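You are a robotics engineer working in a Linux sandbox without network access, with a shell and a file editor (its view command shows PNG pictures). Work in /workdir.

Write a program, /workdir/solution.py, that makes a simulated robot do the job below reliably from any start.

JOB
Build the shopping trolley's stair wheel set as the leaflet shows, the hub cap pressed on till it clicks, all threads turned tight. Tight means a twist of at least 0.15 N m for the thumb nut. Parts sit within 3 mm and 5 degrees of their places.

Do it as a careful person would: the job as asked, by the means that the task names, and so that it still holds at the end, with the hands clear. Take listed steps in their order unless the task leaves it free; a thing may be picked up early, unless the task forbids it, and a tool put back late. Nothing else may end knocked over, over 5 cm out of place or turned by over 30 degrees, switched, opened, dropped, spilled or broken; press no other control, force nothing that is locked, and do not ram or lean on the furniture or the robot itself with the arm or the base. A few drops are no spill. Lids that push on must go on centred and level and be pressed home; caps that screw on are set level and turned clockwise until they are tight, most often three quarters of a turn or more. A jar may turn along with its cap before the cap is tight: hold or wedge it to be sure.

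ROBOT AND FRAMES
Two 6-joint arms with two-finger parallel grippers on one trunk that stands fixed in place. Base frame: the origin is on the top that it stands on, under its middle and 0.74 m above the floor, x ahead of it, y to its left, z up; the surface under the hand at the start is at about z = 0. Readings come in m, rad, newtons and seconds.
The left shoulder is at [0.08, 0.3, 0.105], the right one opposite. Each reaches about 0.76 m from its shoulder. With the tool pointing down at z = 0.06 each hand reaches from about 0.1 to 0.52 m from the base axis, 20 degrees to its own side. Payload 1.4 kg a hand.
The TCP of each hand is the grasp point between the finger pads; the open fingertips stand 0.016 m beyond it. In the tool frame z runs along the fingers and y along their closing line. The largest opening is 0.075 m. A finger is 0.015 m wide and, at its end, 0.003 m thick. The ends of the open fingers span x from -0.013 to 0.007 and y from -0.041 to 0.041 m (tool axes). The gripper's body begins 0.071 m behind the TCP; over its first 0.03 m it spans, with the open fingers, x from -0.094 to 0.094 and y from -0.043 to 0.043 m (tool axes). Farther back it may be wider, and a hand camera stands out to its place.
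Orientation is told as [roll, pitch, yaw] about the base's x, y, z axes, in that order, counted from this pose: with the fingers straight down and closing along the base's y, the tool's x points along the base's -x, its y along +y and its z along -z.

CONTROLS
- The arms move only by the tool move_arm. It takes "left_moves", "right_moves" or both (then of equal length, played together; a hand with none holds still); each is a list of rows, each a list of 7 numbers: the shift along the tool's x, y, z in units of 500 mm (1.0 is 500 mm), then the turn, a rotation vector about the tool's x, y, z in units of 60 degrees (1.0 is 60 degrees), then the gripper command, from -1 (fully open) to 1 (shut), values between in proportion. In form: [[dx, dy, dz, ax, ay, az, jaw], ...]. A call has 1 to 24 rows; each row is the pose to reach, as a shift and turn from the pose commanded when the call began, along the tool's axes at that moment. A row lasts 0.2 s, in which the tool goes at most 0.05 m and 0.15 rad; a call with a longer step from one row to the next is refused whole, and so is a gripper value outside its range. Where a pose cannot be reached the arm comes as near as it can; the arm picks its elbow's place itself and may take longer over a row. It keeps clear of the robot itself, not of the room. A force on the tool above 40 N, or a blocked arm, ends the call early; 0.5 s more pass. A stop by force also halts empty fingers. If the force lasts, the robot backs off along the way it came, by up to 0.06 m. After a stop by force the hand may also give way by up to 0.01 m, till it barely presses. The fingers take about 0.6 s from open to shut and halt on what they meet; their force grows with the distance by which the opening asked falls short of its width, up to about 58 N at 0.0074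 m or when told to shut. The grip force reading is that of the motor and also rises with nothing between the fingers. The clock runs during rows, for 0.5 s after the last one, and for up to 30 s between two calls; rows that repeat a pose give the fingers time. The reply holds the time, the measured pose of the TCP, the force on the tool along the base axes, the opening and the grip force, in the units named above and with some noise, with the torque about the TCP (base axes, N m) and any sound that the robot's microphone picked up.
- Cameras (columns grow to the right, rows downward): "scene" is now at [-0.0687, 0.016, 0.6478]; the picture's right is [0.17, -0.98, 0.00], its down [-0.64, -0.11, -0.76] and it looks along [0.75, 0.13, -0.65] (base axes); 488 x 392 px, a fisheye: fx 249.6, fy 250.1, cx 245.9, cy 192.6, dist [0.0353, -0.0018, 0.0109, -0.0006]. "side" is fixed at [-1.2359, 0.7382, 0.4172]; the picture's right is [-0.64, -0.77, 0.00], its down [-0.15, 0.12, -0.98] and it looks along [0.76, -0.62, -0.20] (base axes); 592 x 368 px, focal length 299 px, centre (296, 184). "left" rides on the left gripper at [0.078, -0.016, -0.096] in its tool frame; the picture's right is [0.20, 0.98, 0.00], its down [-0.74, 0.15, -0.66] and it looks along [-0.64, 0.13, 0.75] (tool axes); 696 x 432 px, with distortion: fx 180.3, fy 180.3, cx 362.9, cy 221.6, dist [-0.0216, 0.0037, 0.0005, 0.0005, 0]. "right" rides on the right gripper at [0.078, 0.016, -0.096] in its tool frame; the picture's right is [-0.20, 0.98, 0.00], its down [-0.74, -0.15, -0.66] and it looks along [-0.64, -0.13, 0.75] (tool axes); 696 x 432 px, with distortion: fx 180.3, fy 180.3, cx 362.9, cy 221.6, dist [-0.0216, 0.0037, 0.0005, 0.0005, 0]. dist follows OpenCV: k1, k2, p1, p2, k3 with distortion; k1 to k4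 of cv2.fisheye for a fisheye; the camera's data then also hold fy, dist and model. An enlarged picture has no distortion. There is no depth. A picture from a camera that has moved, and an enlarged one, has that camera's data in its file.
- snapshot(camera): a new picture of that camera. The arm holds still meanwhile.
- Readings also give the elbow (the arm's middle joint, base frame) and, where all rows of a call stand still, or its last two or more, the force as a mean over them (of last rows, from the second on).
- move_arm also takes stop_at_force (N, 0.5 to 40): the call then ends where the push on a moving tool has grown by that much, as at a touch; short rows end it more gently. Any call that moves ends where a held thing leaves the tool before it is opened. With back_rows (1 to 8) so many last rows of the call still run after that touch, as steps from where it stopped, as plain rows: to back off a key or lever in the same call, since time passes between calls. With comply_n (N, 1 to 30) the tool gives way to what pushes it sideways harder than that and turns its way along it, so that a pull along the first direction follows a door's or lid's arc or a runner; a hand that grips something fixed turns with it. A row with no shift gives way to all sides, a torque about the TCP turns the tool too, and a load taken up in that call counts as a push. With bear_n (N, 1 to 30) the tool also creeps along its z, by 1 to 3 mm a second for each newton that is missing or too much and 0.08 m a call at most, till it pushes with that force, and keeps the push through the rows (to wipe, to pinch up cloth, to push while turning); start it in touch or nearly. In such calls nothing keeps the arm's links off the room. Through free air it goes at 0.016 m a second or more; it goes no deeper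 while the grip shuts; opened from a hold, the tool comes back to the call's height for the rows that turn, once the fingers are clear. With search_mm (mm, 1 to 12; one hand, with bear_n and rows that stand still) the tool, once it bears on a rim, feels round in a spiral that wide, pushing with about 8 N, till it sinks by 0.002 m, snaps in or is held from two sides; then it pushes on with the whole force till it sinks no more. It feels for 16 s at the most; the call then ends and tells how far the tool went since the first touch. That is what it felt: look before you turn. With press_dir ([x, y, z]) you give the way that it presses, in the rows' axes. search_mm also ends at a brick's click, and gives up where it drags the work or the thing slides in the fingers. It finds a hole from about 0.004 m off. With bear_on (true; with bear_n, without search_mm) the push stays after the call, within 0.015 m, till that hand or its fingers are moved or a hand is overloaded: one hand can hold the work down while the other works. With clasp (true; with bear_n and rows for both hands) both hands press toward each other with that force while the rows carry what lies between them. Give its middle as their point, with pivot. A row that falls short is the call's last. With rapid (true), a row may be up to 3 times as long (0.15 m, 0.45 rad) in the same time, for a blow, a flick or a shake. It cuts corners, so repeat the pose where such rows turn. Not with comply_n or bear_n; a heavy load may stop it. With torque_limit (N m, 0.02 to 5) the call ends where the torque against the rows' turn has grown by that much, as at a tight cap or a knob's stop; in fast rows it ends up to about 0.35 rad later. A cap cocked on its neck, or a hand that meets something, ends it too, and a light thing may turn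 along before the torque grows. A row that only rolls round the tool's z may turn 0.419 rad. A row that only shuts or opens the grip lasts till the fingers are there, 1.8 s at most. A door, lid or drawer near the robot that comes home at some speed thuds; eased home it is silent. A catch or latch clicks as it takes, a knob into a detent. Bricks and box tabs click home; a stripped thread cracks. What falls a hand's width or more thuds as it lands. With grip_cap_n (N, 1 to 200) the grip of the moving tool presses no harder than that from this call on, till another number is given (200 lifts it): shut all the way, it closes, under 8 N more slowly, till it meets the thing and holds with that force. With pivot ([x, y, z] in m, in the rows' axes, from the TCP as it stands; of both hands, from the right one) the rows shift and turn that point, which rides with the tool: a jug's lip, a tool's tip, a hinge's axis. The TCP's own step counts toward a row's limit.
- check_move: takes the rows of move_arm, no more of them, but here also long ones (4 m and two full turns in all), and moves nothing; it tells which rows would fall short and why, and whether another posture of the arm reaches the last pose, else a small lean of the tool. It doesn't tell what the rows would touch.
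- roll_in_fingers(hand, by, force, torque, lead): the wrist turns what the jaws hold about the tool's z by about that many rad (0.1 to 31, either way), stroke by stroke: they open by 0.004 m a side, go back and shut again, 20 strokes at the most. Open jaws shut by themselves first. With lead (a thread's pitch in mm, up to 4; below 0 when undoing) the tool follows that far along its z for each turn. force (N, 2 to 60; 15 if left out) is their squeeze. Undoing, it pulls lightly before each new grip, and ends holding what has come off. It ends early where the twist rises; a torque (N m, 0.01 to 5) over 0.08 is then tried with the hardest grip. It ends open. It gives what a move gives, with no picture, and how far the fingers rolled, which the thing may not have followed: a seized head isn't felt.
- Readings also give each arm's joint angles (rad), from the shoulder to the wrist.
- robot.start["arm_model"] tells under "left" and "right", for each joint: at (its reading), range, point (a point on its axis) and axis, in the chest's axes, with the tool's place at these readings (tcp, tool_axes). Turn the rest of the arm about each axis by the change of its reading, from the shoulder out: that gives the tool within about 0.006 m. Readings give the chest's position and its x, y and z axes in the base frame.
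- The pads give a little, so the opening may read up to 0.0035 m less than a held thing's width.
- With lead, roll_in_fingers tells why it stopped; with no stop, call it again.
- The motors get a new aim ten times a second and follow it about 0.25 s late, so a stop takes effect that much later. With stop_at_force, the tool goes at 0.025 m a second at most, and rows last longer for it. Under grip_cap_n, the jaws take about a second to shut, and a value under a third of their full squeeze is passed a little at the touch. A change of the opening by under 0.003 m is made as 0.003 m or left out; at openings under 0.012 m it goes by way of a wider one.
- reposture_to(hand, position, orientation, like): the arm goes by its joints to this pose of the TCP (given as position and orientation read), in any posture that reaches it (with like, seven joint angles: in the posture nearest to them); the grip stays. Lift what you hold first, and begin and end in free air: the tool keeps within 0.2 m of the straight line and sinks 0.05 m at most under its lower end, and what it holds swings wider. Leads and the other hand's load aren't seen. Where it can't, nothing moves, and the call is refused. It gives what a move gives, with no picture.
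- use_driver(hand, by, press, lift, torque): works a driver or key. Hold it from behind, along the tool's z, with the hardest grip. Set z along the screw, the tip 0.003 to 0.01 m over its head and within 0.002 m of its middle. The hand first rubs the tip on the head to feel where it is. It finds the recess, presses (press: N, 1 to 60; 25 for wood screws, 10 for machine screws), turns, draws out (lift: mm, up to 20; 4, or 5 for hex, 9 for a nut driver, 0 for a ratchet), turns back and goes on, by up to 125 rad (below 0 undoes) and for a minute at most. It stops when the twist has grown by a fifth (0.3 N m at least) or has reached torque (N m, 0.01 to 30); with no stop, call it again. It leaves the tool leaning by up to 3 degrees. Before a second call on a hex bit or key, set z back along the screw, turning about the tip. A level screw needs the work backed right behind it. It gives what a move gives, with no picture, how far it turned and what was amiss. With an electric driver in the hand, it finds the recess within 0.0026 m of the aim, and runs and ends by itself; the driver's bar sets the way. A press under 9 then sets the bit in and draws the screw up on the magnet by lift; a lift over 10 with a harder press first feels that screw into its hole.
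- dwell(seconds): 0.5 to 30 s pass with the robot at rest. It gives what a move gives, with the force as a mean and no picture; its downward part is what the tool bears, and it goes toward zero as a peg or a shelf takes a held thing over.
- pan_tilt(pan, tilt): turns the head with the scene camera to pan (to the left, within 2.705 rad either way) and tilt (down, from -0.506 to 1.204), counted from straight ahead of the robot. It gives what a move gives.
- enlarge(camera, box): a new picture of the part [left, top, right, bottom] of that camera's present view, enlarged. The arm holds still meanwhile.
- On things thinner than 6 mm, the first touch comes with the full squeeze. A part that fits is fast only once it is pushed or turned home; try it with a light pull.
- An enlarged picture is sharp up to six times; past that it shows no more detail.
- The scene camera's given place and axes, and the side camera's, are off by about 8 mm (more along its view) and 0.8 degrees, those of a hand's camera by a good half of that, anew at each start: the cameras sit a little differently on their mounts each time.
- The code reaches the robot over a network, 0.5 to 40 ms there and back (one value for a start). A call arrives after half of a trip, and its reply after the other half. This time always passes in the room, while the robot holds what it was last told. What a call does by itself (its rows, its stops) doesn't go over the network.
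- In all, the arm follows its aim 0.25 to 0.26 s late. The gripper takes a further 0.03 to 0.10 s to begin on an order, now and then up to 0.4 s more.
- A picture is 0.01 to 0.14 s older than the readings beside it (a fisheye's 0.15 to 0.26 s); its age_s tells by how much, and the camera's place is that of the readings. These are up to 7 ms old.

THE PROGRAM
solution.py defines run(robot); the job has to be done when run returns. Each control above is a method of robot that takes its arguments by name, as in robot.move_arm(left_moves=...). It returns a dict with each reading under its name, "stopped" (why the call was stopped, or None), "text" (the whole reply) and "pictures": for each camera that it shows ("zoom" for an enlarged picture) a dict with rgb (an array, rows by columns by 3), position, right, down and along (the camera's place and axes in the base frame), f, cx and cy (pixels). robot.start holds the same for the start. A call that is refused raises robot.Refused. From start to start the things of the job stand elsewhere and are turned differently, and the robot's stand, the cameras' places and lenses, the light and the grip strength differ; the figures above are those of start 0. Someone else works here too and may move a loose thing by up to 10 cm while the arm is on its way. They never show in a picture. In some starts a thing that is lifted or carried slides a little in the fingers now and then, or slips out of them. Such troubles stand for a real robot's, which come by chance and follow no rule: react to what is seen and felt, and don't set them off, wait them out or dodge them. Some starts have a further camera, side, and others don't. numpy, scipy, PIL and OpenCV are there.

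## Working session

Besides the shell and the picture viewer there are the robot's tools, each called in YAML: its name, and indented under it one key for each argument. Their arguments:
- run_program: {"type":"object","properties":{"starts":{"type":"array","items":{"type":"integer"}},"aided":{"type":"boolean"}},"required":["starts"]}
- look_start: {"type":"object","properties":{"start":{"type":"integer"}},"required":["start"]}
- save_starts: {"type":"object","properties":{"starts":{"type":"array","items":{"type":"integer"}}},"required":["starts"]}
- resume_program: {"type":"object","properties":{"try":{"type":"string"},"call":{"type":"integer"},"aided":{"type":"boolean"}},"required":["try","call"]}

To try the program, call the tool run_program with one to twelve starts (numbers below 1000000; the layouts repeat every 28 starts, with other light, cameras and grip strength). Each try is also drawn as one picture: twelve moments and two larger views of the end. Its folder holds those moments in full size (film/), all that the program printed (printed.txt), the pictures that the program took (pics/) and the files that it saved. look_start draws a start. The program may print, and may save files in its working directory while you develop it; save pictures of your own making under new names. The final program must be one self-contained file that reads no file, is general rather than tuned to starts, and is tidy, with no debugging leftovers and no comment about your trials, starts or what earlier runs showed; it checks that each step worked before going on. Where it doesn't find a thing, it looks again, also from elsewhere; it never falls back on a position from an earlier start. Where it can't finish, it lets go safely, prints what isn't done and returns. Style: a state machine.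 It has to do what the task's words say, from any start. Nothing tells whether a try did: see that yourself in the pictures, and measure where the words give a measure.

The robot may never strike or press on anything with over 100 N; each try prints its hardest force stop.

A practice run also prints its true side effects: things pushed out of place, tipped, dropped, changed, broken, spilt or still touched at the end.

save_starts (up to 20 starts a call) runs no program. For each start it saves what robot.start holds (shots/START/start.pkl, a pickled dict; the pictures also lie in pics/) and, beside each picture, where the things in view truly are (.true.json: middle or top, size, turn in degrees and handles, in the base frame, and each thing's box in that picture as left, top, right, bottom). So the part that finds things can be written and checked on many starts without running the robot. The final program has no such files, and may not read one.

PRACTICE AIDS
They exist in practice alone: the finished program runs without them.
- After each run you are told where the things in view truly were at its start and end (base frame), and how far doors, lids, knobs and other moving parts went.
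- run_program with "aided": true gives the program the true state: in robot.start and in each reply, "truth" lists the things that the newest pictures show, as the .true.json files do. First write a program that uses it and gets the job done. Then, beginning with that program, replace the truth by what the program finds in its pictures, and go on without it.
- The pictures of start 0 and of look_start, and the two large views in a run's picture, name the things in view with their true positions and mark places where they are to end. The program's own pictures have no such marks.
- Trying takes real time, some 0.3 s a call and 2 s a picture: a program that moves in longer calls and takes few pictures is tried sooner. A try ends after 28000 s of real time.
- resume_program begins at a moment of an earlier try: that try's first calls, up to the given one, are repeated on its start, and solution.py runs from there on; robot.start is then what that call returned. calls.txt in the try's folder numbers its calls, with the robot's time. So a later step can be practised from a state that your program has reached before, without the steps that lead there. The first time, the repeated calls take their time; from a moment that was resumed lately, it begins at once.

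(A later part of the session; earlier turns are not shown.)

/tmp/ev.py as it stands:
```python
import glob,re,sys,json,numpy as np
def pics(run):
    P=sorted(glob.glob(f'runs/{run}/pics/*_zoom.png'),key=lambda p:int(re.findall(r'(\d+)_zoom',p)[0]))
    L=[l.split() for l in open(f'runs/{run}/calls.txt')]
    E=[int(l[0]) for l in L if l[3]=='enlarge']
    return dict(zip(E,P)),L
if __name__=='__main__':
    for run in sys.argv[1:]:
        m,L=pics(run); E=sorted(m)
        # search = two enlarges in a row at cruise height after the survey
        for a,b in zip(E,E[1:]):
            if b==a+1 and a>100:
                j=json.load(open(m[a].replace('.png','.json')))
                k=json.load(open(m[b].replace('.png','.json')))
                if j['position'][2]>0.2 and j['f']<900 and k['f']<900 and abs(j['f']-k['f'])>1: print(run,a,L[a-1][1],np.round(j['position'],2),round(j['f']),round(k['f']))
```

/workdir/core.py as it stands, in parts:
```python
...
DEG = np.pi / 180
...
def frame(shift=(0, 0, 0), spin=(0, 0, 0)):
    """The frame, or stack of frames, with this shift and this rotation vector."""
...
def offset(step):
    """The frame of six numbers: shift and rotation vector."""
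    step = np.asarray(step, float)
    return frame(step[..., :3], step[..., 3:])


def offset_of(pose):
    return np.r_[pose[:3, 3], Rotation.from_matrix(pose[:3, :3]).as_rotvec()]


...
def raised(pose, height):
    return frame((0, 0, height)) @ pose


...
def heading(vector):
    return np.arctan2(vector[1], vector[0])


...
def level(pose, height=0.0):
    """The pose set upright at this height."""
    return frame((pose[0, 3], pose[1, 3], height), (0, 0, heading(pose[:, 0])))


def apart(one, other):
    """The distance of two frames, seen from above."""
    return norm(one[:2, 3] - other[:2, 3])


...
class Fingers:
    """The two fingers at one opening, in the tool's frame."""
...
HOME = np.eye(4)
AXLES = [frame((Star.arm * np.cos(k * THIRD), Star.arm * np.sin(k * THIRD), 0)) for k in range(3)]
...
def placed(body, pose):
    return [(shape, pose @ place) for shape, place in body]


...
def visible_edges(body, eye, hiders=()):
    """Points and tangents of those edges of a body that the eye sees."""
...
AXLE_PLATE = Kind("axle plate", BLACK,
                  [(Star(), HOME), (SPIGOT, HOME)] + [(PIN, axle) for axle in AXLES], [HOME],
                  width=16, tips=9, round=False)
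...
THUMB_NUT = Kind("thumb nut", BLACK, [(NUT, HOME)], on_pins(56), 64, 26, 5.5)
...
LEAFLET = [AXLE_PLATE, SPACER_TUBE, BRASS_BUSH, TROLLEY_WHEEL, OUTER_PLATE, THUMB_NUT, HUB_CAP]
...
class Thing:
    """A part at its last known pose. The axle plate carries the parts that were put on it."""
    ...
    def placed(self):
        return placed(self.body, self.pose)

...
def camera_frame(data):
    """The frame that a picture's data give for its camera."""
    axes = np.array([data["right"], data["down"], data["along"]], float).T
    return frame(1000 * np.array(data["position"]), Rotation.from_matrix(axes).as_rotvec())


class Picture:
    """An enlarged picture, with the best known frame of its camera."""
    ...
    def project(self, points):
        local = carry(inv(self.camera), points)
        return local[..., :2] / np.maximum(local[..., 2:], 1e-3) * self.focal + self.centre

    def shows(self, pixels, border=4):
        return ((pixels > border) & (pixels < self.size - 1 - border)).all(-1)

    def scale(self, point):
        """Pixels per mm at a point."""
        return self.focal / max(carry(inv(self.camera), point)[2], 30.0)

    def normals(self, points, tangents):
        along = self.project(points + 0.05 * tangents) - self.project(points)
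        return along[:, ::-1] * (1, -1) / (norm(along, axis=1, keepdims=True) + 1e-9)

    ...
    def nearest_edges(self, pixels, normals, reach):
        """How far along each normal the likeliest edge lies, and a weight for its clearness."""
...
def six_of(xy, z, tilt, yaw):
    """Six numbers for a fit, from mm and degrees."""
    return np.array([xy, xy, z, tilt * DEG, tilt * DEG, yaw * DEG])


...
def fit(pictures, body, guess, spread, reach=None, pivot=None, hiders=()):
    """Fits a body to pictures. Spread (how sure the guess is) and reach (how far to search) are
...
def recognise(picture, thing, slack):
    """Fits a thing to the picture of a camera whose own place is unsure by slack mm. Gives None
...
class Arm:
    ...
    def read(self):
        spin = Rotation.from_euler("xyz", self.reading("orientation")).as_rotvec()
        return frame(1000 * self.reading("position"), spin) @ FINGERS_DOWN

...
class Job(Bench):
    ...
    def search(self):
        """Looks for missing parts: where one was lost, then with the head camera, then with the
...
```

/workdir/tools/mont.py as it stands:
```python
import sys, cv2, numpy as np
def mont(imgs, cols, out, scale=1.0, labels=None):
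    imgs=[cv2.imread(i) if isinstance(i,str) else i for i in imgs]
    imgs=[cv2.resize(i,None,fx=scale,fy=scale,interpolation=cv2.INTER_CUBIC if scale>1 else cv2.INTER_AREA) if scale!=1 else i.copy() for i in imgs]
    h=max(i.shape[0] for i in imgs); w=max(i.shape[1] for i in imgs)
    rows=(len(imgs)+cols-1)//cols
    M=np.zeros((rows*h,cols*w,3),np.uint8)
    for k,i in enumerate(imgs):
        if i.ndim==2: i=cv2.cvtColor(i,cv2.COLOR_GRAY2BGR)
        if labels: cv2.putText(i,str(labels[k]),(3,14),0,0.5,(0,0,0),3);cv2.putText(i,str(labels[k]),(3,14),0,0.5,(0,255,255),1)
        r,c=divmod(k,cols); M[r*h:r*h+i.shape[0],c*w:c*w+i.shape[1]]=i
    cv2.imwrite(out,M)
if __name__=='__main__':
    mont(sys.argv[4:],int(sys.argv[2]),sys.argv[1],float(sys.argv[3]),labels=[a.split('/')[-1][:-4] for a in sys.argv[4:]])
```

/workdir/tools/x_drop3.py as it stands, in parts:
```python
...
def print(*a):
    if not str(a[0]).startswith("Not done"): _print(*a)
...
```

```bash
cd /workdir; ls runs/044_start1026/ | head -20; cat tools/devtail.py | head -80; cat src/20_shapes.py | sed -n 1,195p
```

```text
calls.txt
film
film.png
pics
printed.txt
solution.py

# ======================= DEV TAIL =======================
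import pickle, io, base64, zlib, time, builtins, traceback, sys
np.set_printoptions(precision=2, suppress=True, linewidth=220)
_LOG = open("dev.txt", "w")
class _D: n = 0; t = 0.0; truth = {}; ck = {}; pics = 0; job = None; save = True; last = None
def log(*a): builtins.print(f"[{_D.n} {_D.t:.0f}s]", *a, file=_LOG, flush=True)
def print(*a): log("PRINT", *a); builtins.print(*a)
def six(p): return offset_of(p) * [1, 1, 1, 1 / DEG, 1 / DEG, 1 / DEG]
class _Spent(BaseException): pass
DEV_BUDGET = 1600; DEV_MINUTES = 100; _T0 = time.time(); _D.used = 0
class _Proxy:
    def __init__(s, robot): s.r = robot; s.start = robot.start; s.Refused = robot.Refused
    def __getattr__(s, name):
        def call(**k):
            _D.used += 1
            if _D.used > DEV_BUDGET or time.time() - _T0 > 60 * DEV_MINUTES: raise _Spent("dev budget spent")
            _D.n += 1
            try: r = getattr(s.r, name)(**k)
            except s.Refused as e: log("REFUSED", name, e); raise
            _D.t = r.get("t", _D.t); _D.last = r
            if r.get("pictures") and "truth" in r: _D.truth = r["truth"]
            if name == "check_move":
                if "every row" not in r["text"]: log("  check:", r["text"][:200].replace("\n", " | "))
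            elif "left_position" in r:
                h = k.get("hand") or ("right" if "right_moves" in k else "left")
                o = {a: b for a, b in k.items() if not a.endswith("_moves")}
                rows = k.get(h + "_moves")
                extra = [l for l in r["text"].split("\n") if l and "joints allow" not in l and not l.startswith(("t:", "left_", "right_", "chest", "head", "truth"))]
                log("   ", name, len(rows) if rows else "", o or "", np.array(r[h + "_position"]) * 1000, "F", r[h + "_wrist_force"], "M", r[h + "_ft_torque"], "w", round(r[h + "_gripper_width"] * 1000, 1), r[h + "_grip_force"], r["stopped"] or "", " | ".join(extra)[:400])
            return r
        return call
def _overlay(p, body, pose, hiders):
    im = np.ascontiguousarray(np.clip(p.rgb[..., ::-1], 0, 255).astype(np.uint8))
    P, Tn = visible_edges(placed(body, pose), p.eye, hiders); ok = p.shows(p.project(P)); P, Tn = P[ok], Tn[ok]
    if len(P):
        uv = p.project(P); sc = p.scale(P.mean(0)); g, w = p.nearest_edges(uv, p.normals(P, Tn), max(2, 0.4 * sc))
        for a, gg, ww in zip(uv, g, w): cv2.circle(im, tuple(np.round(a * 16).astype(int)), 18, (0, 255, 0) if ww > 0.3 and abs(gg) < max(1, 0.2 * sc) else (255, 0, 255), -1, cv2.LINE_AA, 4)
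    return im
_fit = fit
_FITS = []
def fit(pictures, body, guess, spread, reach=None, pivot=None, hiders=()):
    r = _fit(pictures, body, guess, spread, reach, pivot, hiders)
    pv = guess if pivot is None else pivot
    who = sys._getframe(1).f_code.co_name + "<" + sys._getframe(2).f_code.co_name
    if _D.save and hasattr(pictures[0], "read"):
        _D.pics += 1
        log("  fit", _D.pics, who, "match %.2f n %d" % (r.match, r.count), "step", six(inv(pv) @ r.pose @ inv(guess) @ pv), "sd", np.sqrt(np.diag(r.doubt)) * [1, 1, 1, 57, 57, 57])
        cv2.imwrite(f"fit{_D.pics:03d}_c{_D.n}.jpg", _overlay(pictures[0], body, r.pose, hiders), [cv2.IMWRITE_JPEG_QUALITY, 80])
        _FITS.append(dict(k=_D.pics, call=_D.n, who=who, camera=pictures[0].camera, body=body, guess=guess, spread=spread, reach=reach, pivot=pivot, hiders=hiders, pose=r.pose, tool=getattr(pictures[0], "tool", None)))
    return r
class _Pk(pickle.Pickler):
    def persistent_id(s, o):
        if isinstance(o, _Proxy): return "@robot"
        return s.names.get(id(o))
def _dumps(o):
    b = io.BytesIO(); p = _Pk(b); G = globals()
    p.names = {id(v): k for k, v in G.items() if not k.startswith("_") and (isinstance(v, (Kind, Lathe)) or isinstance(v, type) and v.__module__ == Kind.__module__)}
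    p.dump(o); return zlib.compress(b.getvalue())
def _loads(b, robot):
    u = pickle.Unpickler(io.BytesIO(zlib.decompress(b)))
    class U(pickle.Unpickler):
        def persistent_load(s, k): return robot if k == "@robot" else globals()[k]
    return U(io.BytesIO(zlib.decompress(b))).load()
def _dev_step(self, state):
    keep = self.rig.readings
    self.rig.readings = {k: v for k, v in keep.items() if k not in ("pictures", "truth")}
    if state.__name__ not in ("verify", "align", "enter"): _D.ck[_D.n] = _dumps((self, state.__name__, _D.n))
    self.rig.readings = keep
    if state.__name__ == globals().get("STOP_AT"): raise _Spent("stop")
    log("STATE", state.__name__, self.part.kind.name if getattr(self, "part", None) else "")
    return state()
_NAMES = {"axle plate": AXLE_PLATE, "spacer tube": SPACER_TUBE, "brass bush": BRASS_BUSH, "trolley wheel": TROLLEY_WHEEL, "outer plate": OUTER_PLATE, "thumb nut": THUMB_NUT, "hub cap": HUB_CAP}
def truth_things(truth):
    out = []
    for t in truth:
        k = _NAMES.get(t["name"])
        if k:
            c = 1000 * np.array(t["centre"]); yaw = (t["yaw"] + 90) * DEG
            if not k.round: c[:2] -= 15 * np.array([np.cos(yaw), np.sin(yaw)])
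# ---------------------------------------------------------------------------------------------
# Shapes. Each tells its edges as seen from an eye, and which points lie inside it.
# A body is a list of (shape, frame).
# ---------------------------------------------------------------------------------------------

def ring(radius, height, count=None):
    """Points and tangents of a level circle."""
    count = count or int(np.clip(3 * radius, 16, 64))
    angle = (np.arange(count) + 0.3) * 2 * np.pi / count
    cos, sin, zero = np.cos(angle), np.sin(angle), 0 * angle
    return np.c_[radius * cos, radius * sin, zero + height], np.c_[-sin, cos, zero]


def line(start, end, count, margin=0.08):
    """Points and tangents of a straight edge."""
    start, way = np.array(start, float), np.subtract(end, start)
    share = np.linspace(margin, 1 - margin, count)[:, None]
    return start + share * way, np.tile(way / norm(way), (count, 1))


def joined(pieces):
    return tuple(np.concatenate(column) for column in zip(*pieces))


class Lathe:
    """A round shape: its profile and its sharp rings as (radius, height), its wall as
    (radius, from, to)."""

    def __init__(self, profile, bore=0.0, rings=(), wall=None):
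        self.radii, self.heights = np.array(profile, float).T
        self.bore, self.rings, self.wall = bore, rings, wall
        self.radius, self.height = self.radii.max(), self.heights[-1]

    def edges(self, eye):
        pieces = [np.empty((2, 0, 3))] + [ring(*one) for one in self.rings]
        if self.wall and norm(eye[:2]) > 3 * self.wall[0]:
            radius, low, high = self.wall
            for side in (-1, 1):
                angle = heading(eye) + side * np.arccos(radius / norm(eye[:2]))
                x, y = radius * np.cos(angle), radius * np.sin(angle)
                pieces.append(line((x, y, low), (x, y, high), int(4 + (high - low) / 4)))
        return joined(pieces)

    def blank(self):
        """The same shape without edges: it only hides."""
        return Lathe(np.c_[self.radii, self.heights], self.bore)

    def holds(self, points, margin):
        radius, height = np.hypot(points[..., 0], points[..., 1]), points[..., 2]
        return ((height > self.heights[0] - margin) & (height < self.height + margin)
                & (radius < np.interp(height, self.heights, self.radii) + margin)
                & (radius > (self.bore - margin if self.bore else -1)))


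class Star:
    """The three-armed plate."""
    arm, tip, waist, height = 60.0, 13.85, 26.05, 7.0
    radius = arm + tip

    def __init__(self, hole=None):
        self.hole = hole
        corner = self.waist * np.array([np.cos(THIRD / 2), np.sin(THIRD / 2), 0])
        to_corner = corner - (self.arm, 0, 0)
        self.slant = heading(to_corner) - np.arccos(self.tip / norm(to_corner))
        angle = np.linspace(0.05, 1, 10) * self.slant
        outward = np.c_[np.cos(angle), np.sin(angle), 0 * angle]
        arc = (self.arm, 0, 0) + self.tip * outward
        half = joined([(arc, np.cross((0, 0, 1), outward)), line(arc[-1], corner, 20, 0.05)])
        whole = joined([half, (half[0] * (1, -1, 1), half[1] * (-1, 1, 1))])
        self.outline = joined([[carry(frame(spin=(0, 0, k * THIRD)), column) for column in whole]
                               for k in range(3)])

    def edges(self, eye):
        points, tangents = self.outline
        faces_eye = (np.cross(tangents, (0, 0, 1)) * (eye - points)).sum(1) > 0
        pieces = [(points + np.outer(np.where(faces_eye, 1.0, 6.0), (0, 0, 1)), tangents)]
        if self.hole:
            points, tangents = ring(self.hole, self.height - 0.3)
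            pieces += [(carry(axle, points), tangents) for axle in AXLES]
        return joined(pieces)

    def holds(self, points, margin):
        radius = np.hypot(points[..., 0], points[..., 1])
        angle = np.abs(wrapped(np.arctan2(points[..., 1], points[..., 0]), THIRD))
        x, y = radius * np.cos(angle) - self.arm, radius * np.sin(angle)
        from_axle = np.hypot(x, y)
        out = np.where(np.arctan2(y, x) < self.slant, from_axle,
                       x * np.cos(self.slant) + y * np.sin(self.slant))
        inside = (out < self.tip + margin) & (np.abs(points[..., 2] - 3.5) < 2.9 + margin)
        return inside & (from_axle > self.hole - margin) if self.hole else inside


class Fingers:
    """The two fingers at one opening, in the tool's frame."""
    tip = 15.0
    front = 7.0
    back_z, back_x = (-60, -26.6, -12.6, 3.4, 14.3), (-62, -41.2, -29.6, -16.0, -3.6)
    outer_z, outer_y = (-60, -39.6, -12.2, 15.0), (27.5, 19.0, 7.66, 2.83)
    radius, height = 100.0, 0.0

    def __init__(self, opening):
        self.half = opening / 2

    def pad(self, z):
        return self.half - 0.19 + 0.042 * (self.tip - z)

    def edges(self, eye):
        pieces = []
        for side in (-1, 1):
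            outer = [(self.front, side * (self.half + y), z)
                     for y, z in zip(self.outer_y[1:], self.outer_z[1:])]
            back = [(x, side * self.pad(z), z) for x, z in zip(self.back_x[1:], self.back_z[1:])]
            pieces += [line(a, b, 14) for a, b in zip(outer, outer[1:])]
            pieces += [line(a, b, 8, 0.12) for a, b in zip(back, back[1:])]
            pieces.append(line((self.front, side * (self.half + 0.8), self.tip),
                               (self.front, side * (self.half + 2.1), self.tip), 4))
        return joined(pieces)

    def holds(self, points, margin):
        x, y, z = points[..., 0], np.abs(points[..., 1]), points[..., 2]
        fingers = ((z < self.tip + margin) & (x < self.front + margin)
                   & (x > np.interp(z, self.back_z, self.back_x) - margin)
                   & (y > self.pad(z) - margin)
                   & (y < self.half + np.interp(z, self.outer_z, self.outer_y) + margin))
        return fingers | ((z < -52) & (x < 12) & (x > -75) & (y < 65))

    def hull(self):
        """Points on the fingers, their hollow backs filled in, and on the gripper's body."""
        fingers = [(x, side * (self.half + y), z)
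                   for z in np.arange(self.tip, -61, -5) for side in (-1, 1)
                   for x in np.linspace(-3.6 - 1.05 * (self.tip - z), self.front, 9)
                   for y in np.linspace(0, np.interp(z, self.outer_z, self.outer_y), 4)]
        across = np.linspace(-43, 43, 11)
        return np.array([*fingers, *product(np.linspace(-94, 94, 24), across, [-71]),
                         *product((-94, 94), across, np.arange(-80, -140, -9))])


HOME = np.eye(4)
AXLES = [frame((Star.arm * np.cos(k * THIRD), Star.arm * np.sin(k * THIRD), 0)) for k in range(3)]

PIN = Lathe([(4, 7), (4, 62), (2.9, 64)], rings=[(2.9, 64), (4.05, 55.7)], wall=(3.95, 9, 62))
SPIGOT = Lathe([(7.9, 7), (7.9, 18.6)], 4.6, [(7.9, 18.2), (4.6, 18.5)])
BOSS = Lathe([(13, 7), (13, 18.4)], 4.5, [(13.05, 17.9), (4.55, 18.1)])
SPACER = Lathe([(12, 0), (12, 42)], 8.5, [(12.06, 0.3), (11.96, 41.7), (8.53, 41.15)],
               (12.03, 1, 41))
BUSH = Lathe([(7, 0), (7, 42)], 4.5, [(6.98, 0.35), (6.61, 41.8), (4.5, 41.1)], (6.96, 1, 41))
WHEEL = Lathe([(13, 0), (13, 10.6), (34, 10.7), (38, 17), (38, 23), (34, 28.9), (13, 29), (13, 40)],
              7.5, [(30.7, 29.3), (26.8, 29.3), (13, 39.6), (7.5, 39.2)], (13, 31, 39))
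NUT = Lathe([(10.9, 0), (10.9, 3), (13, 4), (13, 14.5), (11, 17)], rings=[(10.9, 0.5), (11, 17)])
CAP = Lathe([(17, 0), (17, 13.1), (14.2, 16.5)], rings=[(17, 0.2), (17, 13.1), (14.2, 16.5)],
            wall=(17, 1, 12))
PEG = Lathe([(27, 0), (27, 11.5), (7, 11.6), (7, 24)])     # with its share of the peg board


def placed(body, pose):
    return [(shape, pose @ place) for shape, place in body]


def extent(body):
    """Points that enclose a body."""
    return np.concatenate([
        carry(place, ring(shape.radius, height, 12)[0] if isinstance(shape, Lathe)
              else shape.outline[0] + (0, 0, height))
        for shape, place in body for height in (0, shape.height)])


def inside(body, points, margin):
    """Which of the points lie in the body, grown by the margin."""
    result = np.zeros(points.shape[:-1], bool)
    for shape, place in body:
        local = carry(inv(place), points)
        near = (local ** 2).sum(-1) < (np.hypot(shape.radius, shape.height) + 2 * abs(margin)) ** 2
        result[near] |= shape.holds(local[near], margin)
    return result


def in_sight(points, eye, body, hiders):
    """Which points of a body are hidden neither by itself nor by the hiders."""
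    distance = norm(eye - points, axis=1, keepdims=True)
    steps = np.minimum(np.r_[np.arange(1, 12, 1.0), np.arange(12, 200, 2.5)], distance)
    rays = points[:, None] + ((eye - points) / distance)[:, None] * steps[..., None]
    return ~(inside(body, rays, -0.4) | inside(hiders, rays, 0.8)).any(1)


def visible_edges(body, eye, hiders=()):
    """Points and tangents of those edges of a body that the eye sees."""
    pieces = []
    for shape, place in body:
        points, tangents = shape.edges(carry(inv(place), eye))
        pieces.append((carry(place, points), tangents @ place[:3, :3].T))
    points, tangents = joined(pieces)
    seen = in_sight(points, eye, body, hiders)
    return points[seen], tangents[seen]
```

```bash
cd /workdir; ls runs | sed 's/_start.*//' | uniq -c | tail -25 | tr '\n' ';'; echo; cat > /tmp/ms.py <<'E'
import glob,re,collections,numpy as np
D=collections.defaultdict(list)
for f in sorted(glob.glob('runs/0[2-4]*/dev.txt')):
    if int(f[5:8])<24: continue
    L=open(f).read().split('\n')
    for i,l in enumerate(L):
        m=re.search(r'fit (\d+) (\w+)<(\w+) match ([\d.]+) n (\d+)',l)
        if m and m[2]=='sight_seated':
            nxt=L[i+1]; k=re.search(r'SITS ([a-z ]+) \[',nxt)
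            D[(m[3],k[1] if k else '?')].append((float(m[4]),int(m[5]),f[5:-8],m[1]))
for k,v in sorted(D.items()):
    a=np.array([x[0] for x in v]); print(k,len(v),np.percentile(a,[0,1,5,25,50]).round(2),sorted(v)[:4])
E
python3 /tmp/ms.py
```

```text
      1 020;      1 021;      1 022;      8 023;      8 024;      8 025;      1 026;     12 027;     10 028;     12 029;     12 030;     12 031;     10 032;      1 033;      1 034;      1 035;      1 036;     10 037;      1 038;     12 039;     12 040;      1 041;      1 042;     10 043;     12 044;
('check_nut', 'thumb nut') 248 [0.42 0.6  0.7  0.83 0.89] [(0.42, 15, '025_start79', '387'), (0.51, 18, '025_start58', '665'), (0.59, 20, '030_start89', '320'), (0.61, 22, '027_start60', '195')]
('inspect', 'brass bush') 287 [0.56 0.64 0.73 0.82 0.88] [(0.56, 33, '030_start114', '93'), (0.59, 32, '029_start86', '84'), (0.63, 34, '040_start202', '78'), (0.64, 34, '040_start208', '108')]
('inspect', 'hub cap') 40 [0.81 0.83 0.85 0.88 0.9 ] [(0.81, 105, '030_start90', '372'), (0.85, 112, '030_start106', '363'), (0.85, 112, '030_start92', '331'), (0.86, 98, '030_start114', '336')]
('inspect', 'outer plate') 49 [0.84 0.85 0.89 0.92 0.94] [(0.84, 195, '030_start114', '168'), (0.87, 202, '029_start86', '168'), (0.89, 202, '025_start73', '210'), (0.9, 188, '027_start69', '149')]
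('inspect', 'spacer tube') 97 [0.84 0.86 0.9  0.94 0.95] [(0.84, 91, '028_start73', '93'), (0.86, 92, '030_start137', '68'), (0.89, 71, '029_start86', '67'), (0.89, 97, '025_start73', '77')]
('inspect', 'thumb nut') 139 [0.12 0.56 0.67 0.82 0.86] [(0.12, 4, '025_start57', '216'), (0.54, 20, '030_start137', '176'), (0.58, 19, '024_start79', '254'), (0.59, 23, '030_start114', '181')]
('inspect', 'wheel') 179 [0.6  0.81 0.92 0.94 0.95] [(0.6, 116, '043_start219', '170'), (0.7, 133, '043_start219', '172'), (0.84, 146, '043_start214', '177'), (0.91, 165, '025_start66', '189')]
('leave_nut', 'thumb nut') 1415 [0.44 0.55 0.69 0.85 0.9 ] [(0.44, 19, '029_start86', '307'), (0.44, 19, '029_start86', '323'), (0.45, 18, '025_start79', '385'), (0.46, 19, '025_start79', '339')]
```

```bash
cd /workdir; cat > /tmp/m2.py <<'E'
import sys; sys.path.insert(0,'/tmp')
from ev import pics
m,L=pics('044_start1025')
# find the dwell + long pause after hold
prev=None
for i,l in enumerate(L):
    if int(l[0])>600 and l[3] in('dwell','pan_tilt','reposture_to') : print(l[0],l[1],l[3],end='; ')
print(len(L))
E
python3 /tmp/m2.py
```

```text
758 809.5 dwell; 761 811.8 dwell; 838 920.5 dwell; 853 943.0 dwell; 889 965.1 dwell; 997 1124.8 dwell; 1000 1127.1 dwell; 1024 1142.1 dwell; 1027 1144.5 dwell; 1075
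```

View /workdir/runs/044_start1025/film.png

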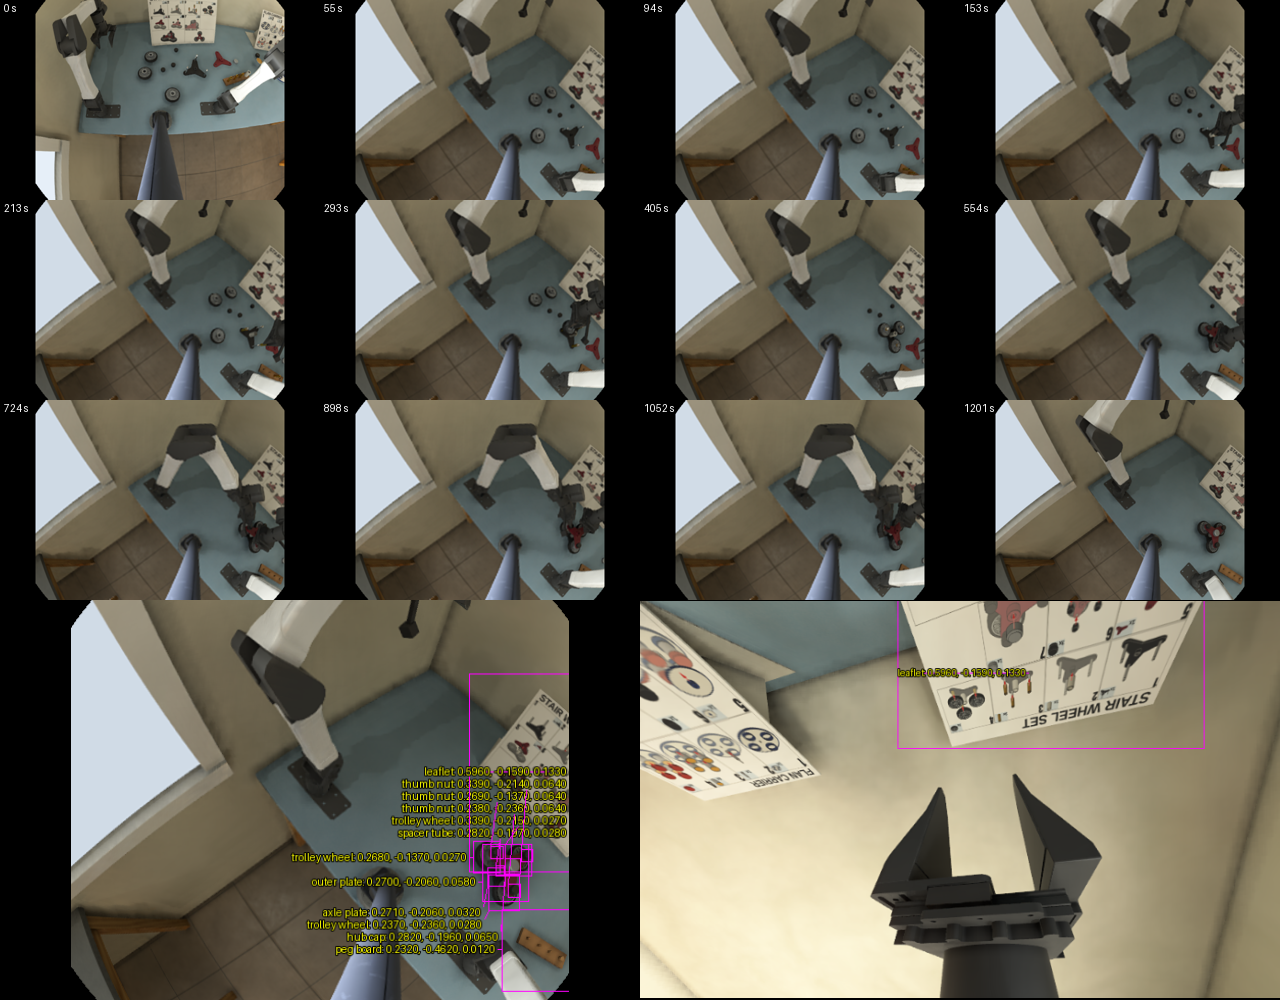

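```bash
cd /workdir; cat > /tmp/m2.py <<'E'
import sys; sys.path.insert(0,'/tmp')
from ev import pics
m,L=pics('044_start1025')
ks=[k for k in sorted(m) if 825<=k<=900]
print(ks, file=sys.stderr)
sel=ks[:8]+ks[-4:]
print(sel, file=sys.stderr)
print(' '.join(m[k] for k in sel))
E
python3 tools/mont.py /tmp/a.png 4 0.55 $(python3 /tmp/m2.py); sed -n 828,858p runs/044_start1025/calls.txt | awk '{printf "%s %s %s; ",$1,$2,$4}'
```

```text
828 906.9 move_arm; 829 908.4 move_arm; 830 909.9 move_arm; 831 910.9 move_arm; 832 910.9 enlarge; 833 914.4 move_arm; 834 915.4 move_arm; 835 916.5 move_arm; 836 918.0 move_arm; 837 919.5 move_arm; 838 920.5 dwell; 839 921.8 move_arm; 840 923.2 move_arm; 841 924.5 move_arm; 842 925.6 move_arm; 843 926.5 move_arm; 844 927.4 move_arm; 845 929.6 move_arm; 846 930.9 move_arm; 847 931.8 move_arm; 848 933.5 move_arm; 849 938.9 move_arm; 850 940.0 move_arm; 851 941.5 move_arm; 852 941.5 enlarge; 853 943.0 dwell; 854 943.0 enlarge; 855 943.4 enlarge; 856 943.9 enlarge; 857 944.4 enlarge; 858 945.0 enlarge; [832, 852, 854, 855, 856, 857, 858, 859, 860, 861, 862, 863, 864, 865, 866, 867, 868, 869, 870, 871, 872, 873, 874, 875, 876, 877, 878, 879, 880, 881, 888, 890, 891, 892, 895, 898]
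[832, 852, 854, 855, 856, 857, 858, 859, 891, 892, 895, 898]
```

View /tmp/a.png

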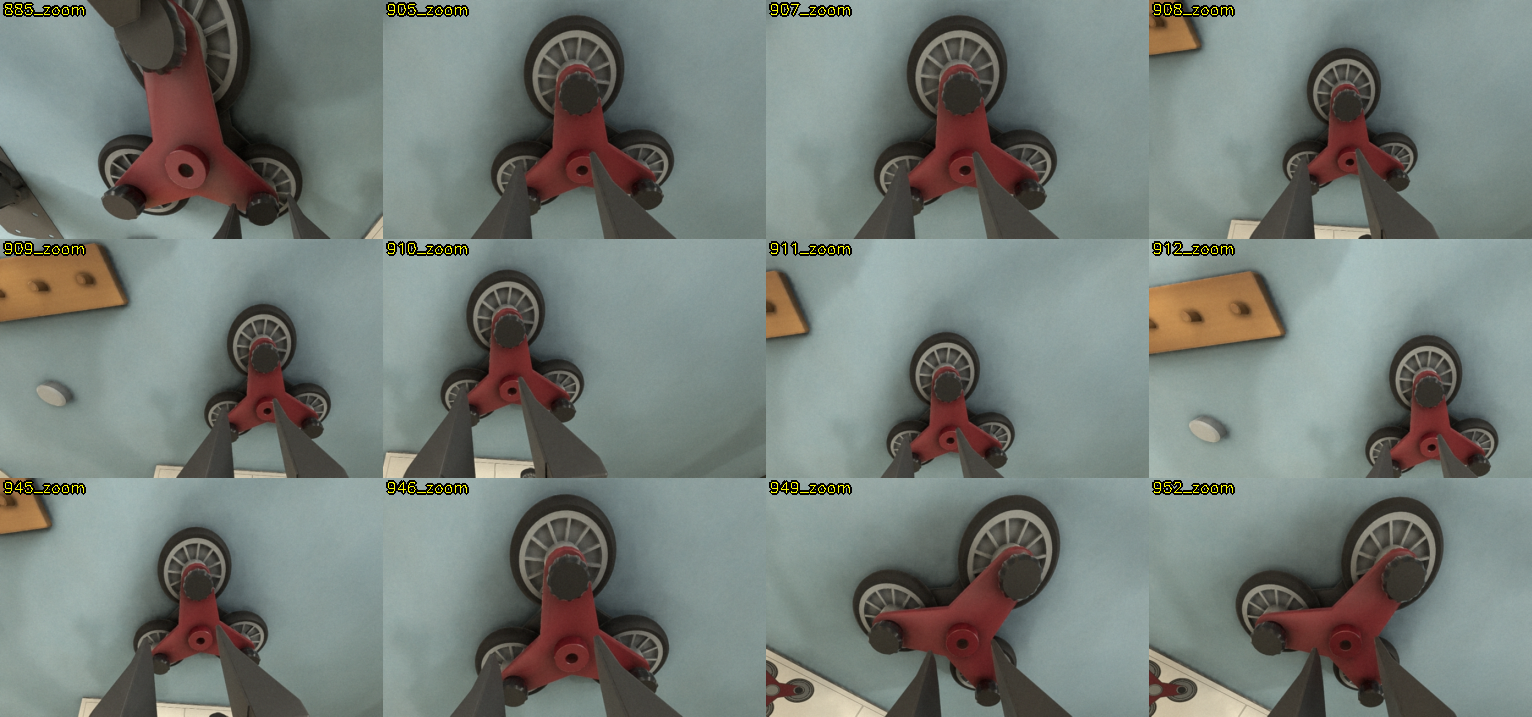

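```bash
cd /workdir; cat > /tmp/ms2.py <<'E'
import glob,re,collections,numpy as np
D=collections.defaultdict(list)
for f in sorted(glob.glob('runs/0[2-4]*/dev.txt')):
    if int(f[5:8])<27: continue
    L=open(f).read().split('\n'); st=''
    for i,l in enumerate(L):
        m=re.search(r'STATE (\w+) ?(.*)',l)
        if m: st=m[1]; kind=m[2]
        m=re.search(r'fit (\d+) (\w+)<(\S+) match ([\d.]+) n (\d+)',l)
        if m and m[2] in('sight','<listcomp>') and st in('arrange','reach_nut','wind','tighten','inspect','bring','align','catch_thread'):
            D[(st,kind if st in('bring','align','inspect') else '')].append((float(m[4]),int(m[5]),f[5:-8],m[1]))
for k,v in sorted(D.items()):
    a=np.array([x[0] for x in v]); print(k,len(v),np.percentile(a,[0,1,5,25,50]).round(2),sorted(v)[:3])
E
python3 /tmp/ms2.py; cat runs/044_start1025/pics/905_zoom.json; echo; cat runs/044_start1025/pics/946_zoom.json
```

```text
('align', 'brass bush') 702 [0.63 0.7  0.75 0.84 0.89] [(0.63, 333, '032_start157', '129'), (0.65, 329, '030_start90', '99'), (0.65, 340, '032_start157', '128')]
('align', 'hub cap') 108 [0.57 0.59 0.68 0.77 0.88] [(0.57, 78, '029_start105', '329'), (0.59, 79, '029_start105', '330'), (0.64, 87, '029_start105', '328')]
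('align', 'outer plate') 109 [0.8  0.81 0.83 0.87 0.91] [(0.8, 238, '029_start103', '148'), (0.81, 209, '029_start103', '151'), (0.82, 217, '029_start103', '147')]
('align', 'spacer tube') 530 [0.79 0.81 0.86 0.92 0.94] [(0.79, 265, '030_start114', '73'), (0.79, 277, '029_start86', '62'), (0.8, 269, '030_start114', '68')]
('align', 'thumb nut') 335 [0.61 0.65 0.67 0.73 0.78] [(0.61, 189, '027_start60', '170'), (0.62, 201, '029_start102', '171'), (0.65, 122, '029_start102', '219')]
('align', 'wheel') 524 [0.64 0.67 0.7  0.78 0.82] [(0.64, 367, '030_start90', '132'), (0.64, 379, '030_start90', '131'), (0.64, 390, '030_start90', '130')]
('arrange', '') 452 [0.08 0.09 0.22 0.87 0.91] [(0.08, 43, '029_start85', '331'), (0.09, 46, '029_start85', '322'), (0.09, 48, '029_start85', '312')]
('bring', 'brass bush') 248 [0.42 0.63 0.75 0.85 0.88] [(0.42, 185, '042_start206', '22'), (0.43, 190, '042_start206', '21'), (0.62, 331, '032_start157', '127')]
('bring', 'hub cap') 34 [0.52 0.53 0.63 0.83 0.89] [(0.52, 64, '029_start96', '326'), (0.55, 75, '030_start89', '346'), (0.68, 134, '030_start114', '329')]
('bring', 'outer plate') 35 [0.83 0.83 0.84 0.86 0.9 ] [(0.83, 261, '043_start220', '163'), (0.83, 268, '027_start65', '144'), (0.84, 218, '029_start103', '146')]
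('bring', 'spacer tube') 83 [0.86 0.88 0.9  0.93 0.94] [(0.86, 324, '027_start69', '58'), (0.88, 332, '030_start114', '57'), (0.9, 261, '032_start146', '57')]
('bring', 'thumb nut') 101 [0.65 0.67 0.68 0.73 0.76] [(0.65, 228, '029_start102', '168'), (0.67, 144, '027_start69', '198'), (0.67, 219, '027_start69', '154')]
('bring', 'wheel') 121 [0.21 0.66 0.69 0.78 0.84] [(0.21, 96, '043_start216', '138'), (0.66, 298, '027_start109', '111'), (0.66, 421, '030_start90', '129')]
('catch_thread', '') 101 [0.61 0.66 0.71 0.78 0.81] [(0.61, 155, '029_start86', '196'), (0.66, 169, '030_start114', '198'), (0.68, 143, '030_start90', '167')]
('inspect', 'brass bush') 245 [0.62 0.68 0.73 0.82 0.86] [(0.62, 351, '032_start157', '131'), (0.64, 344, '030_start90', '101'), (0.67, 362, '040_start204', '158')]
('inspect', 'hub cap') 41 [0.42 0.47 0.69 0.8  0.9 ] [(0.42, 62, '027_start105', '332'), (0.54, 80, '027_start105', '328'), (0.69, 461, '027_start105', '329')]
('inspect', 'outer plate') 35 [0.71 0.72 0.74 0.78 0.81] [(0.71, 223, '030_start90', '146'), (0.74, 231, '029_start102', '162'), (0.74, 272, '029_start86', '167')]
('inspect', 'spacer tube') 83 [0.74 0.75 0.78 0.82 0.86] [(0.74, 280, '030_start101', '66'), (0.75, 311, '029_start86', '66'), (0.75, 318, '032_start142', '66')]
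('inspect', 'thumb nut') 99 [0.65 0.7  0.73 0.81 0.84] [(0.65, 163, '030_start114', '200'), (0.7, 221, '029_start105', '174'), (0.71, 194, '029_start86', '179')]
('inspect', 'wheel') 134 [0.59 0.61 0.64 0.73 0.78] [(0.59, 377, '043_start219', '169'), (0.61, 394, '043_start219', '167'), (0.61, 491, '030_start90', '134')]
('reach_nut', '') 203 [0.65 0.67 0.71 0.77 0.82] [(0.65, 207, '027_start60', '176'), (0.66, 209, '027_start71', '175'), (0.67, 204, '029_start85', '169')]
('tighten', '') 303 [0.07 0.1  0.19 0.6  0.79] [(0.07, 33, '029_start85', '285'), (0.07, 45, '029_start85', '274'), (0.09, 36, '029_start85', '294')]
('wind', '') 1000 [0.59 0.65 0.7  0.78 0.82] [(0.59, 93, '030_start133', '301'), (0.6, 96, '030_start133', '297'), (0.61, 129, '030_start114', '204')]
{"position": [0.1891, -0.2349, 0.228], "right": [-0.1845, 0.9825, -0.025], "down": [0.7616, 0.159, 0.6282], "along": [0.6213, 0.0968, -0.7776], "f": 443.1, "cx": 306.1, "cy": 352.4, "age_s": 0.042}
{"position": [0.1881, -0.2354, 0.2274], "right": [-0.1838, 0.9826, -0.0237], "down": [0.7603, 0.1575, 0.6303], "along": [0.6231, 0.0978, -0.776], "f": 470.5, "cx": 284.6, "cy": 371.3, "age_s": 0.036}
```

```bash
cd /workdir; cat > /tmp/o1.py <<'E'
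import sys,json,numpy as np,cv2
sys.path.insert(0,'/workdir')
from core import *
from PIL import Image
np.set_printoptions(precision=2,suppress=True,linewidth=200)
def six(p): return offset_of(p)*[1,1,1,1/DEG,1/DEG,1/DEG]
def load(p):
    d=json.load(open(p+'.json')); d['rgb']=np.array(Image.open(p+'.png').convert('RGB')); return Picture(d,camera_frame(d))
def full(nuts=(56,56,56)):
    c=[Thing(k,s) for k in LEAFLET[1:5] for s in k.seats]+[Thing(THUMB_NUT,raised(a,h)) for a,h in zip(AXLES,nuts) if h]
    return Thing(AXLE_PLATE,HOME,c)
def overlay(p,body,pose,hiders):
    im=np.ascontiguousarray(np.clip(p.rgb[...,::-1],0,255).astype(np.uint8))
    P,Tn=visible_edges(placed(body,pose),p.eye,hiders); ok=p.shows(p.project(P)); P,Tn=P[ok],Tn[ok]
    uv=p.project(P); sc=p.scale(P.mean(0)); g,w=p.nearest_edges(uv,p.normals(P,Tn),max(2,0.4*sc))
    for a,gg,ww in zip(uv,g,w): cv2.circle(im,tuple(np.round(a*16).astype(int)),18,(0,255,0) if ww>0.3 and abs(gg)<max(1,0.2*sc) else (255,0,255),-1,cv2.LINE_AA,4)
    return im
lens=json.load(open('start0/pics/000_right.json'))
def mount(hand):
    s=1 if hand=='right' else -1
    ax=np.array([[-0.2*s,0.98,0],[-0.74,-0.15*s,-0.66],[-0.64,-0.13*s,0.75]]).T
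    return frame((78,16*s,-96),Rotation.from_matrix(ax).as_rotvec())
if __name__=='__main__':
  ims=[]
  for n,op in ((905,54),(907,54),(946,68)):
    p=load(f'runs/044_start1025/pics/{n}_zoom'); tool=p.camera@inv(mount('right')); p.fingers=[(Fingers(op),tool)]
    best=None
    for yaw in np.arange(0,120,10)*DEG:
        t=full(); t.pose=frame((*(p.eye+p.camera[:3,2]*150)[:2]*0+np.array([295,-215]),0),(0,0,yaw))
        f=recognise(p,t,40)
        if f and (not best or f.match>best.match): best=f
    if not best: print(n,'none'); continue
    t.pose=best.pose
    g=fit([p],t.firm_body,t.pose,six_of(8,0.4,0.3,4),six_of(8,0,0,4),hiders=p.fingers)
    print(n,six(best.pose),round(best.match,2),'firm',round(g.match,2),g.count,'rel',six(inv(p.camera)@best.pose))
    ims.append(overlay(p,t.firm_body,g.pose,p.fingers))
  cv2.imwrite('/tmp/a.png',np.hstack(ims))
E
timeout 500 python3 /tmp/o1.py
```

```text
905 [ 289.75 -196.69   -3.64   -0.21    2.46   77.97] 0.7 firm 0.83 180 rel [  24.77  -62.8   246.36 -136.86  -27.47   -9.98]
907 [ 289.81 -196.73   -3.65   -0.27    2.42   77.97] 0.69 firm 0.82 179 rel [  24.72  -62.72  246.4  -136.93  -27.48  -10.  ]
946 [ 290.3  -197.24   -3.74   -0.43    2.45   77.88] 0.68 firm 0.84 182 rel [  24.2   -61.97  246.78 -136.86  -27.42  -10.31]
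```

View /tmp/a.png

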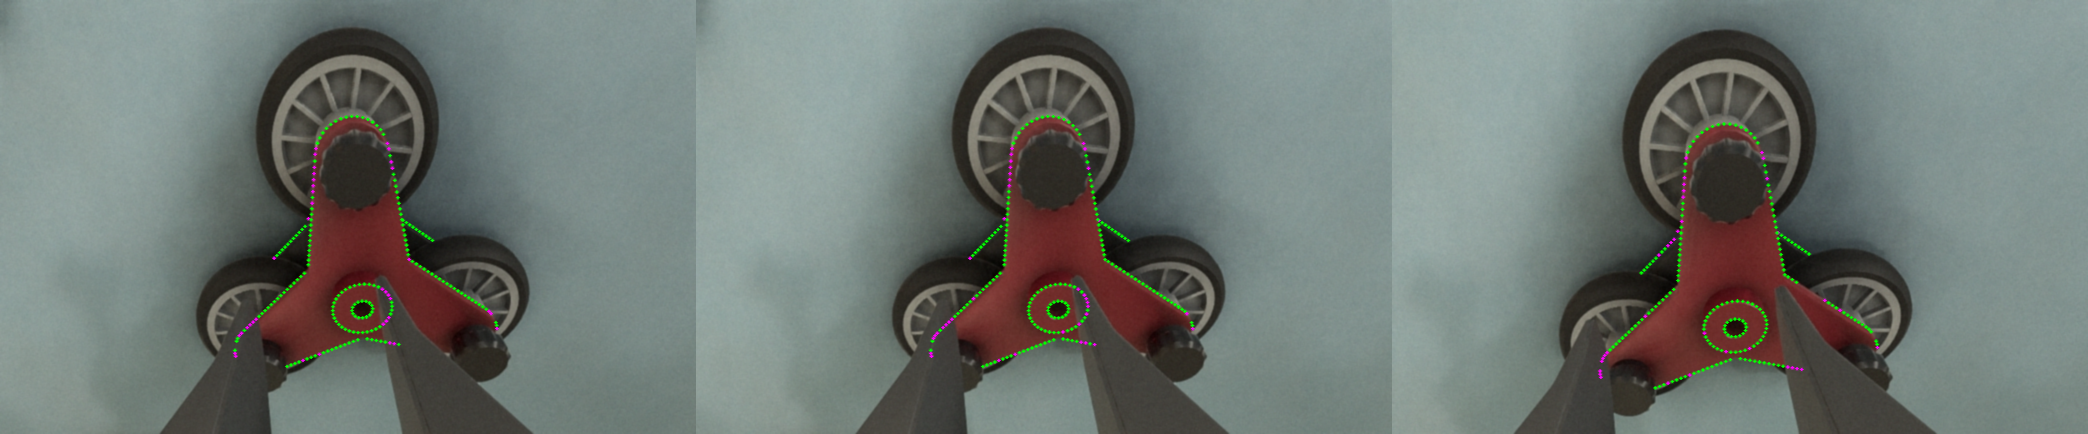

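```bash
cd /workdir; cat > /tmp/o2.py <<'E'
import sys; sys.path.insert(0,'/tmp')
from o1 import *
from multiprocessing import Pool
def job(a):
    n,op,seed=a
    rng=np.random.default_rng(seed)
    p=load(f'runs/044_start1025/pics/{n}_zoom')
    q=load(f'runs/044_start1025/pics/{905 if n<940 else 946}_zoom')
    rel=offset(np.array([24.77,-62.8,246.36,-136.86*DEG,-27.47*DEG,-9.98*DEG]) if n<940 else np.array([24.2,-61.97,246.78,-136.86*DEG,-27.42*DEG,-10.31*DEG]))
    seen=q.camera@rel; true=level(seen)
    err=offset(np.r_[0,0,rng.normal()*1.2,rng.normal(size=2)*0.5*DEG,0])
    p.camera=true@err@inv(seen)@p.camera
    tool=p.camera@inv(mount('right')); p.fingers=[(Fingers(op),tool)]
    t=full()
    g=frame((*rng.uniform(-25,25,2),0))@true@frame(spin=(0,0,rng.uniform(-0.33,0.33)))
    out=[]
    for body in (t.body,t.firm_body):
        f=fit([p],body,g,six_of(40,0.4,0.3,20),six_of(40,0,0,20),hiders=p.fingers)
        out+=[f.match,apart(f.pose,true)]
    return (n,*np.round(out,2),np.round(six(err)[2:5],1))
if __name__=='__main__':
    with Pool(4) as P:
        for r in P.map(job,[(n,op,s) for n,op in((908,54),(945,68)) for s in range(10)]): print(*r)
E
timeout 550 python3 /tmp/o2.py
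```

```text
908 0.74 0.12 0.81 0.56 [ 0.2 -0.1  0.3]
908 0.74 0.23 0.81 0.51 [0.4 0.4 0.2]
908 0.74 0.07 0.8 0.29 [ 0.2 -0.3 -0.2]
908 0.72 0.46 0.73 1.34 [ 2.4 -1.3  0.2]
908 0.75 0.15 0.77 0.88 [-0.8 -0.1  0.8]
908 0.74 0.28 0.73 1.28 [-1.  -0.7 -0.1]
908 0.72 1.13 0.79 1.48 [ 1.3  0.9 -1.3]
908 0.74 0.06 0.82 0.13 [ 0.   0.1 -0.1]
908 0.72 0.64 0.77 2.36 [-2.1 -0.7 -0.7]
908 0.74 0.31 0.78 1.53 [-1.   0.1 -0.8]
945 0.76 0.16 0.87 0.61 [ 0.2 -0.1  0.3]
945 0.76 0.22 0.86 0.6 [0.4 0.4 0.2]
945 0.74 0.11 0.83 0.12 [ 0.2 -0.3 -0.2]
945 0.74 0.4 0.78 1.39 [ 2.4 -1.3  0.2]
945 0.77 0.19 0.8 0.83 [-0.8 -0.1  0.8]
945 0.74 0.36 0.83 0.86 [-1.  -0.7 -0.1]
945 0.74 1.28 0.76 1.63 [ 1.3  0.9 -1.3]
945 0.76 0.04 0.88 0.16 [ 0.   0.1 -0.1]
945 0.72 0.74 0.8 2.16 [-2.1 -0.7 -0.7]
945 0.73 0.34 0.79 1.52 [-1.   0.1 -0.8]
```

```bash
cd /workdir; cat > /tmp/o3.py <<'E'
import sys; sys.path.insert(0,'/tmp')
from o1 import *
from multiprocessing import Pool
def job(a):
    n,yaw,x,y=a
    p=load(f'runs/044_start1025/pics/{n}_zoom'); tool=p.camera@inv(mount('right')); p.fingers=[(Fingers(40),tool)]
    t=full(); t.pose=frame((x,y,0),(0,0,yaw*DEG))
    f=recognise(p,t,30)
    return (n,yaw,None if not f else (six(f.pose),round(f.match,2)))
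if __name__=='__main__':
    with Pool(4) as P:
        for r in P.map(job,[(885,yaw,x,y) for yaw in range(30,150,10) for x,y in((290,-197),(290,-170))]):
            if r[2]: print(*r)
E
timeout 550 python3 /tmp/o3.py
```

```text
885 100 (array([ 291.19, -211.42,   -3.59,    0.27,    2.26,   99.95]), np.float64(0.68))
885 100 (array([ 291.21, -211.37,   -3.56,    0.29,    2.23,   99.95]), np.float64(0.69))
885 110 (array([ 291.21, -211.4 ,   -3.57,    0.26,    2.25,   99.95]), np.float64(0.69))
```

```bash
cd /workdir; cat > /tmp/o4.py <<'E'
import sys; sys.path.insert(0,'/tmp')
from o1 import *
from multiprocessing import Pool
def job(a):
    n,op,turn,dz,tl=a
    p=load(f'runs/044_start1025/pics/{n}_zoom')
    q=load(f'runs/044_start1025/pics/{905 if n<940 else 946}_zoom')
    rel=offset(np.array([24.77,-62.8,246.36,-136.86*DEG,-27.47*DEG,-9.98*DEG]) if n<940 else np.array([24.2,-61.97,246.78,-136.86*DEG,-27.42*DEG,-10.31*DEG]))
    seen=q.camera@rel; true=level(seen)
    err=offset(np.r_[0,0,dz,0,tl*DEG,0])
    p.camera=true@err@inv(seen)@p.camera
    tool=p.camera@inv(mount('right')); p.fingers=[(Fingers(op),tool)]
    t=full()
    g=frame((1.5,-14.7,0))@true@frame(spin=(0,0,22*DEG+turn))
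    f=fit([p],t.body,g,six_of(40,0.4,0.3,20),six_of(40,0,0,20),hiders=p.fingers)
    return (*a,round(f.match,2),round(apart(f.pose,true),1),round(heading((inv(true)@f.pose)[:,0])/DEG,1))
if __name__=='__main__':
    with Pool(4) as P:
        for r in P.map(job,[(n,op,turn,dz,tl) for n,op,turn in((908,54,0),(926,54,-0.7),(945,68,0)) for dz,tl in((0,0),(2,0),(-2,0),(4,0),(-4,0),(0,1.5))]): print(*r)
E
timeout 550 python3 /tmp/o4.py
```

```text
908 54 0 0 0 0.39 2.4 1.8
908 54 0 2 0 0.75 0.3 0.1
908 54 0 -2 0 0.41 2.9 1.6
908 54 0 4 0 0.71 0.7 0.1
908 54 0 -4 0 0.35 3.0 2.3
908 54 0 0 1.5 0.72 0.5 0.1
926 54 -0.7 0 0 0.39 1.4 -1.1
926 54 -0.7 2 0 0.6 1.1 -0.3
926 54 -0.7 -2 0 0.63 1.0 -0.4
926 54 -0.7 4 0 0.45 3.1 -1.0
926 54 -0.7 -4 0 0.58 1.9 -0.5
926 54 -0.7 0 1.5 0.59 0.8 -0.3
945 68 0 0 0 0.76 0.1 -0.0
945 68 0 2 0 0.76 0.3 0.0
945 68 0 -2 0 0.39 2.8 1.7
945 68 0 4 0 0.65 1.4 0.3
945 68 0 -4 0 0.39 3.4 1.8
945 68 0 0 1.5 0.75 0.5 0.0
```

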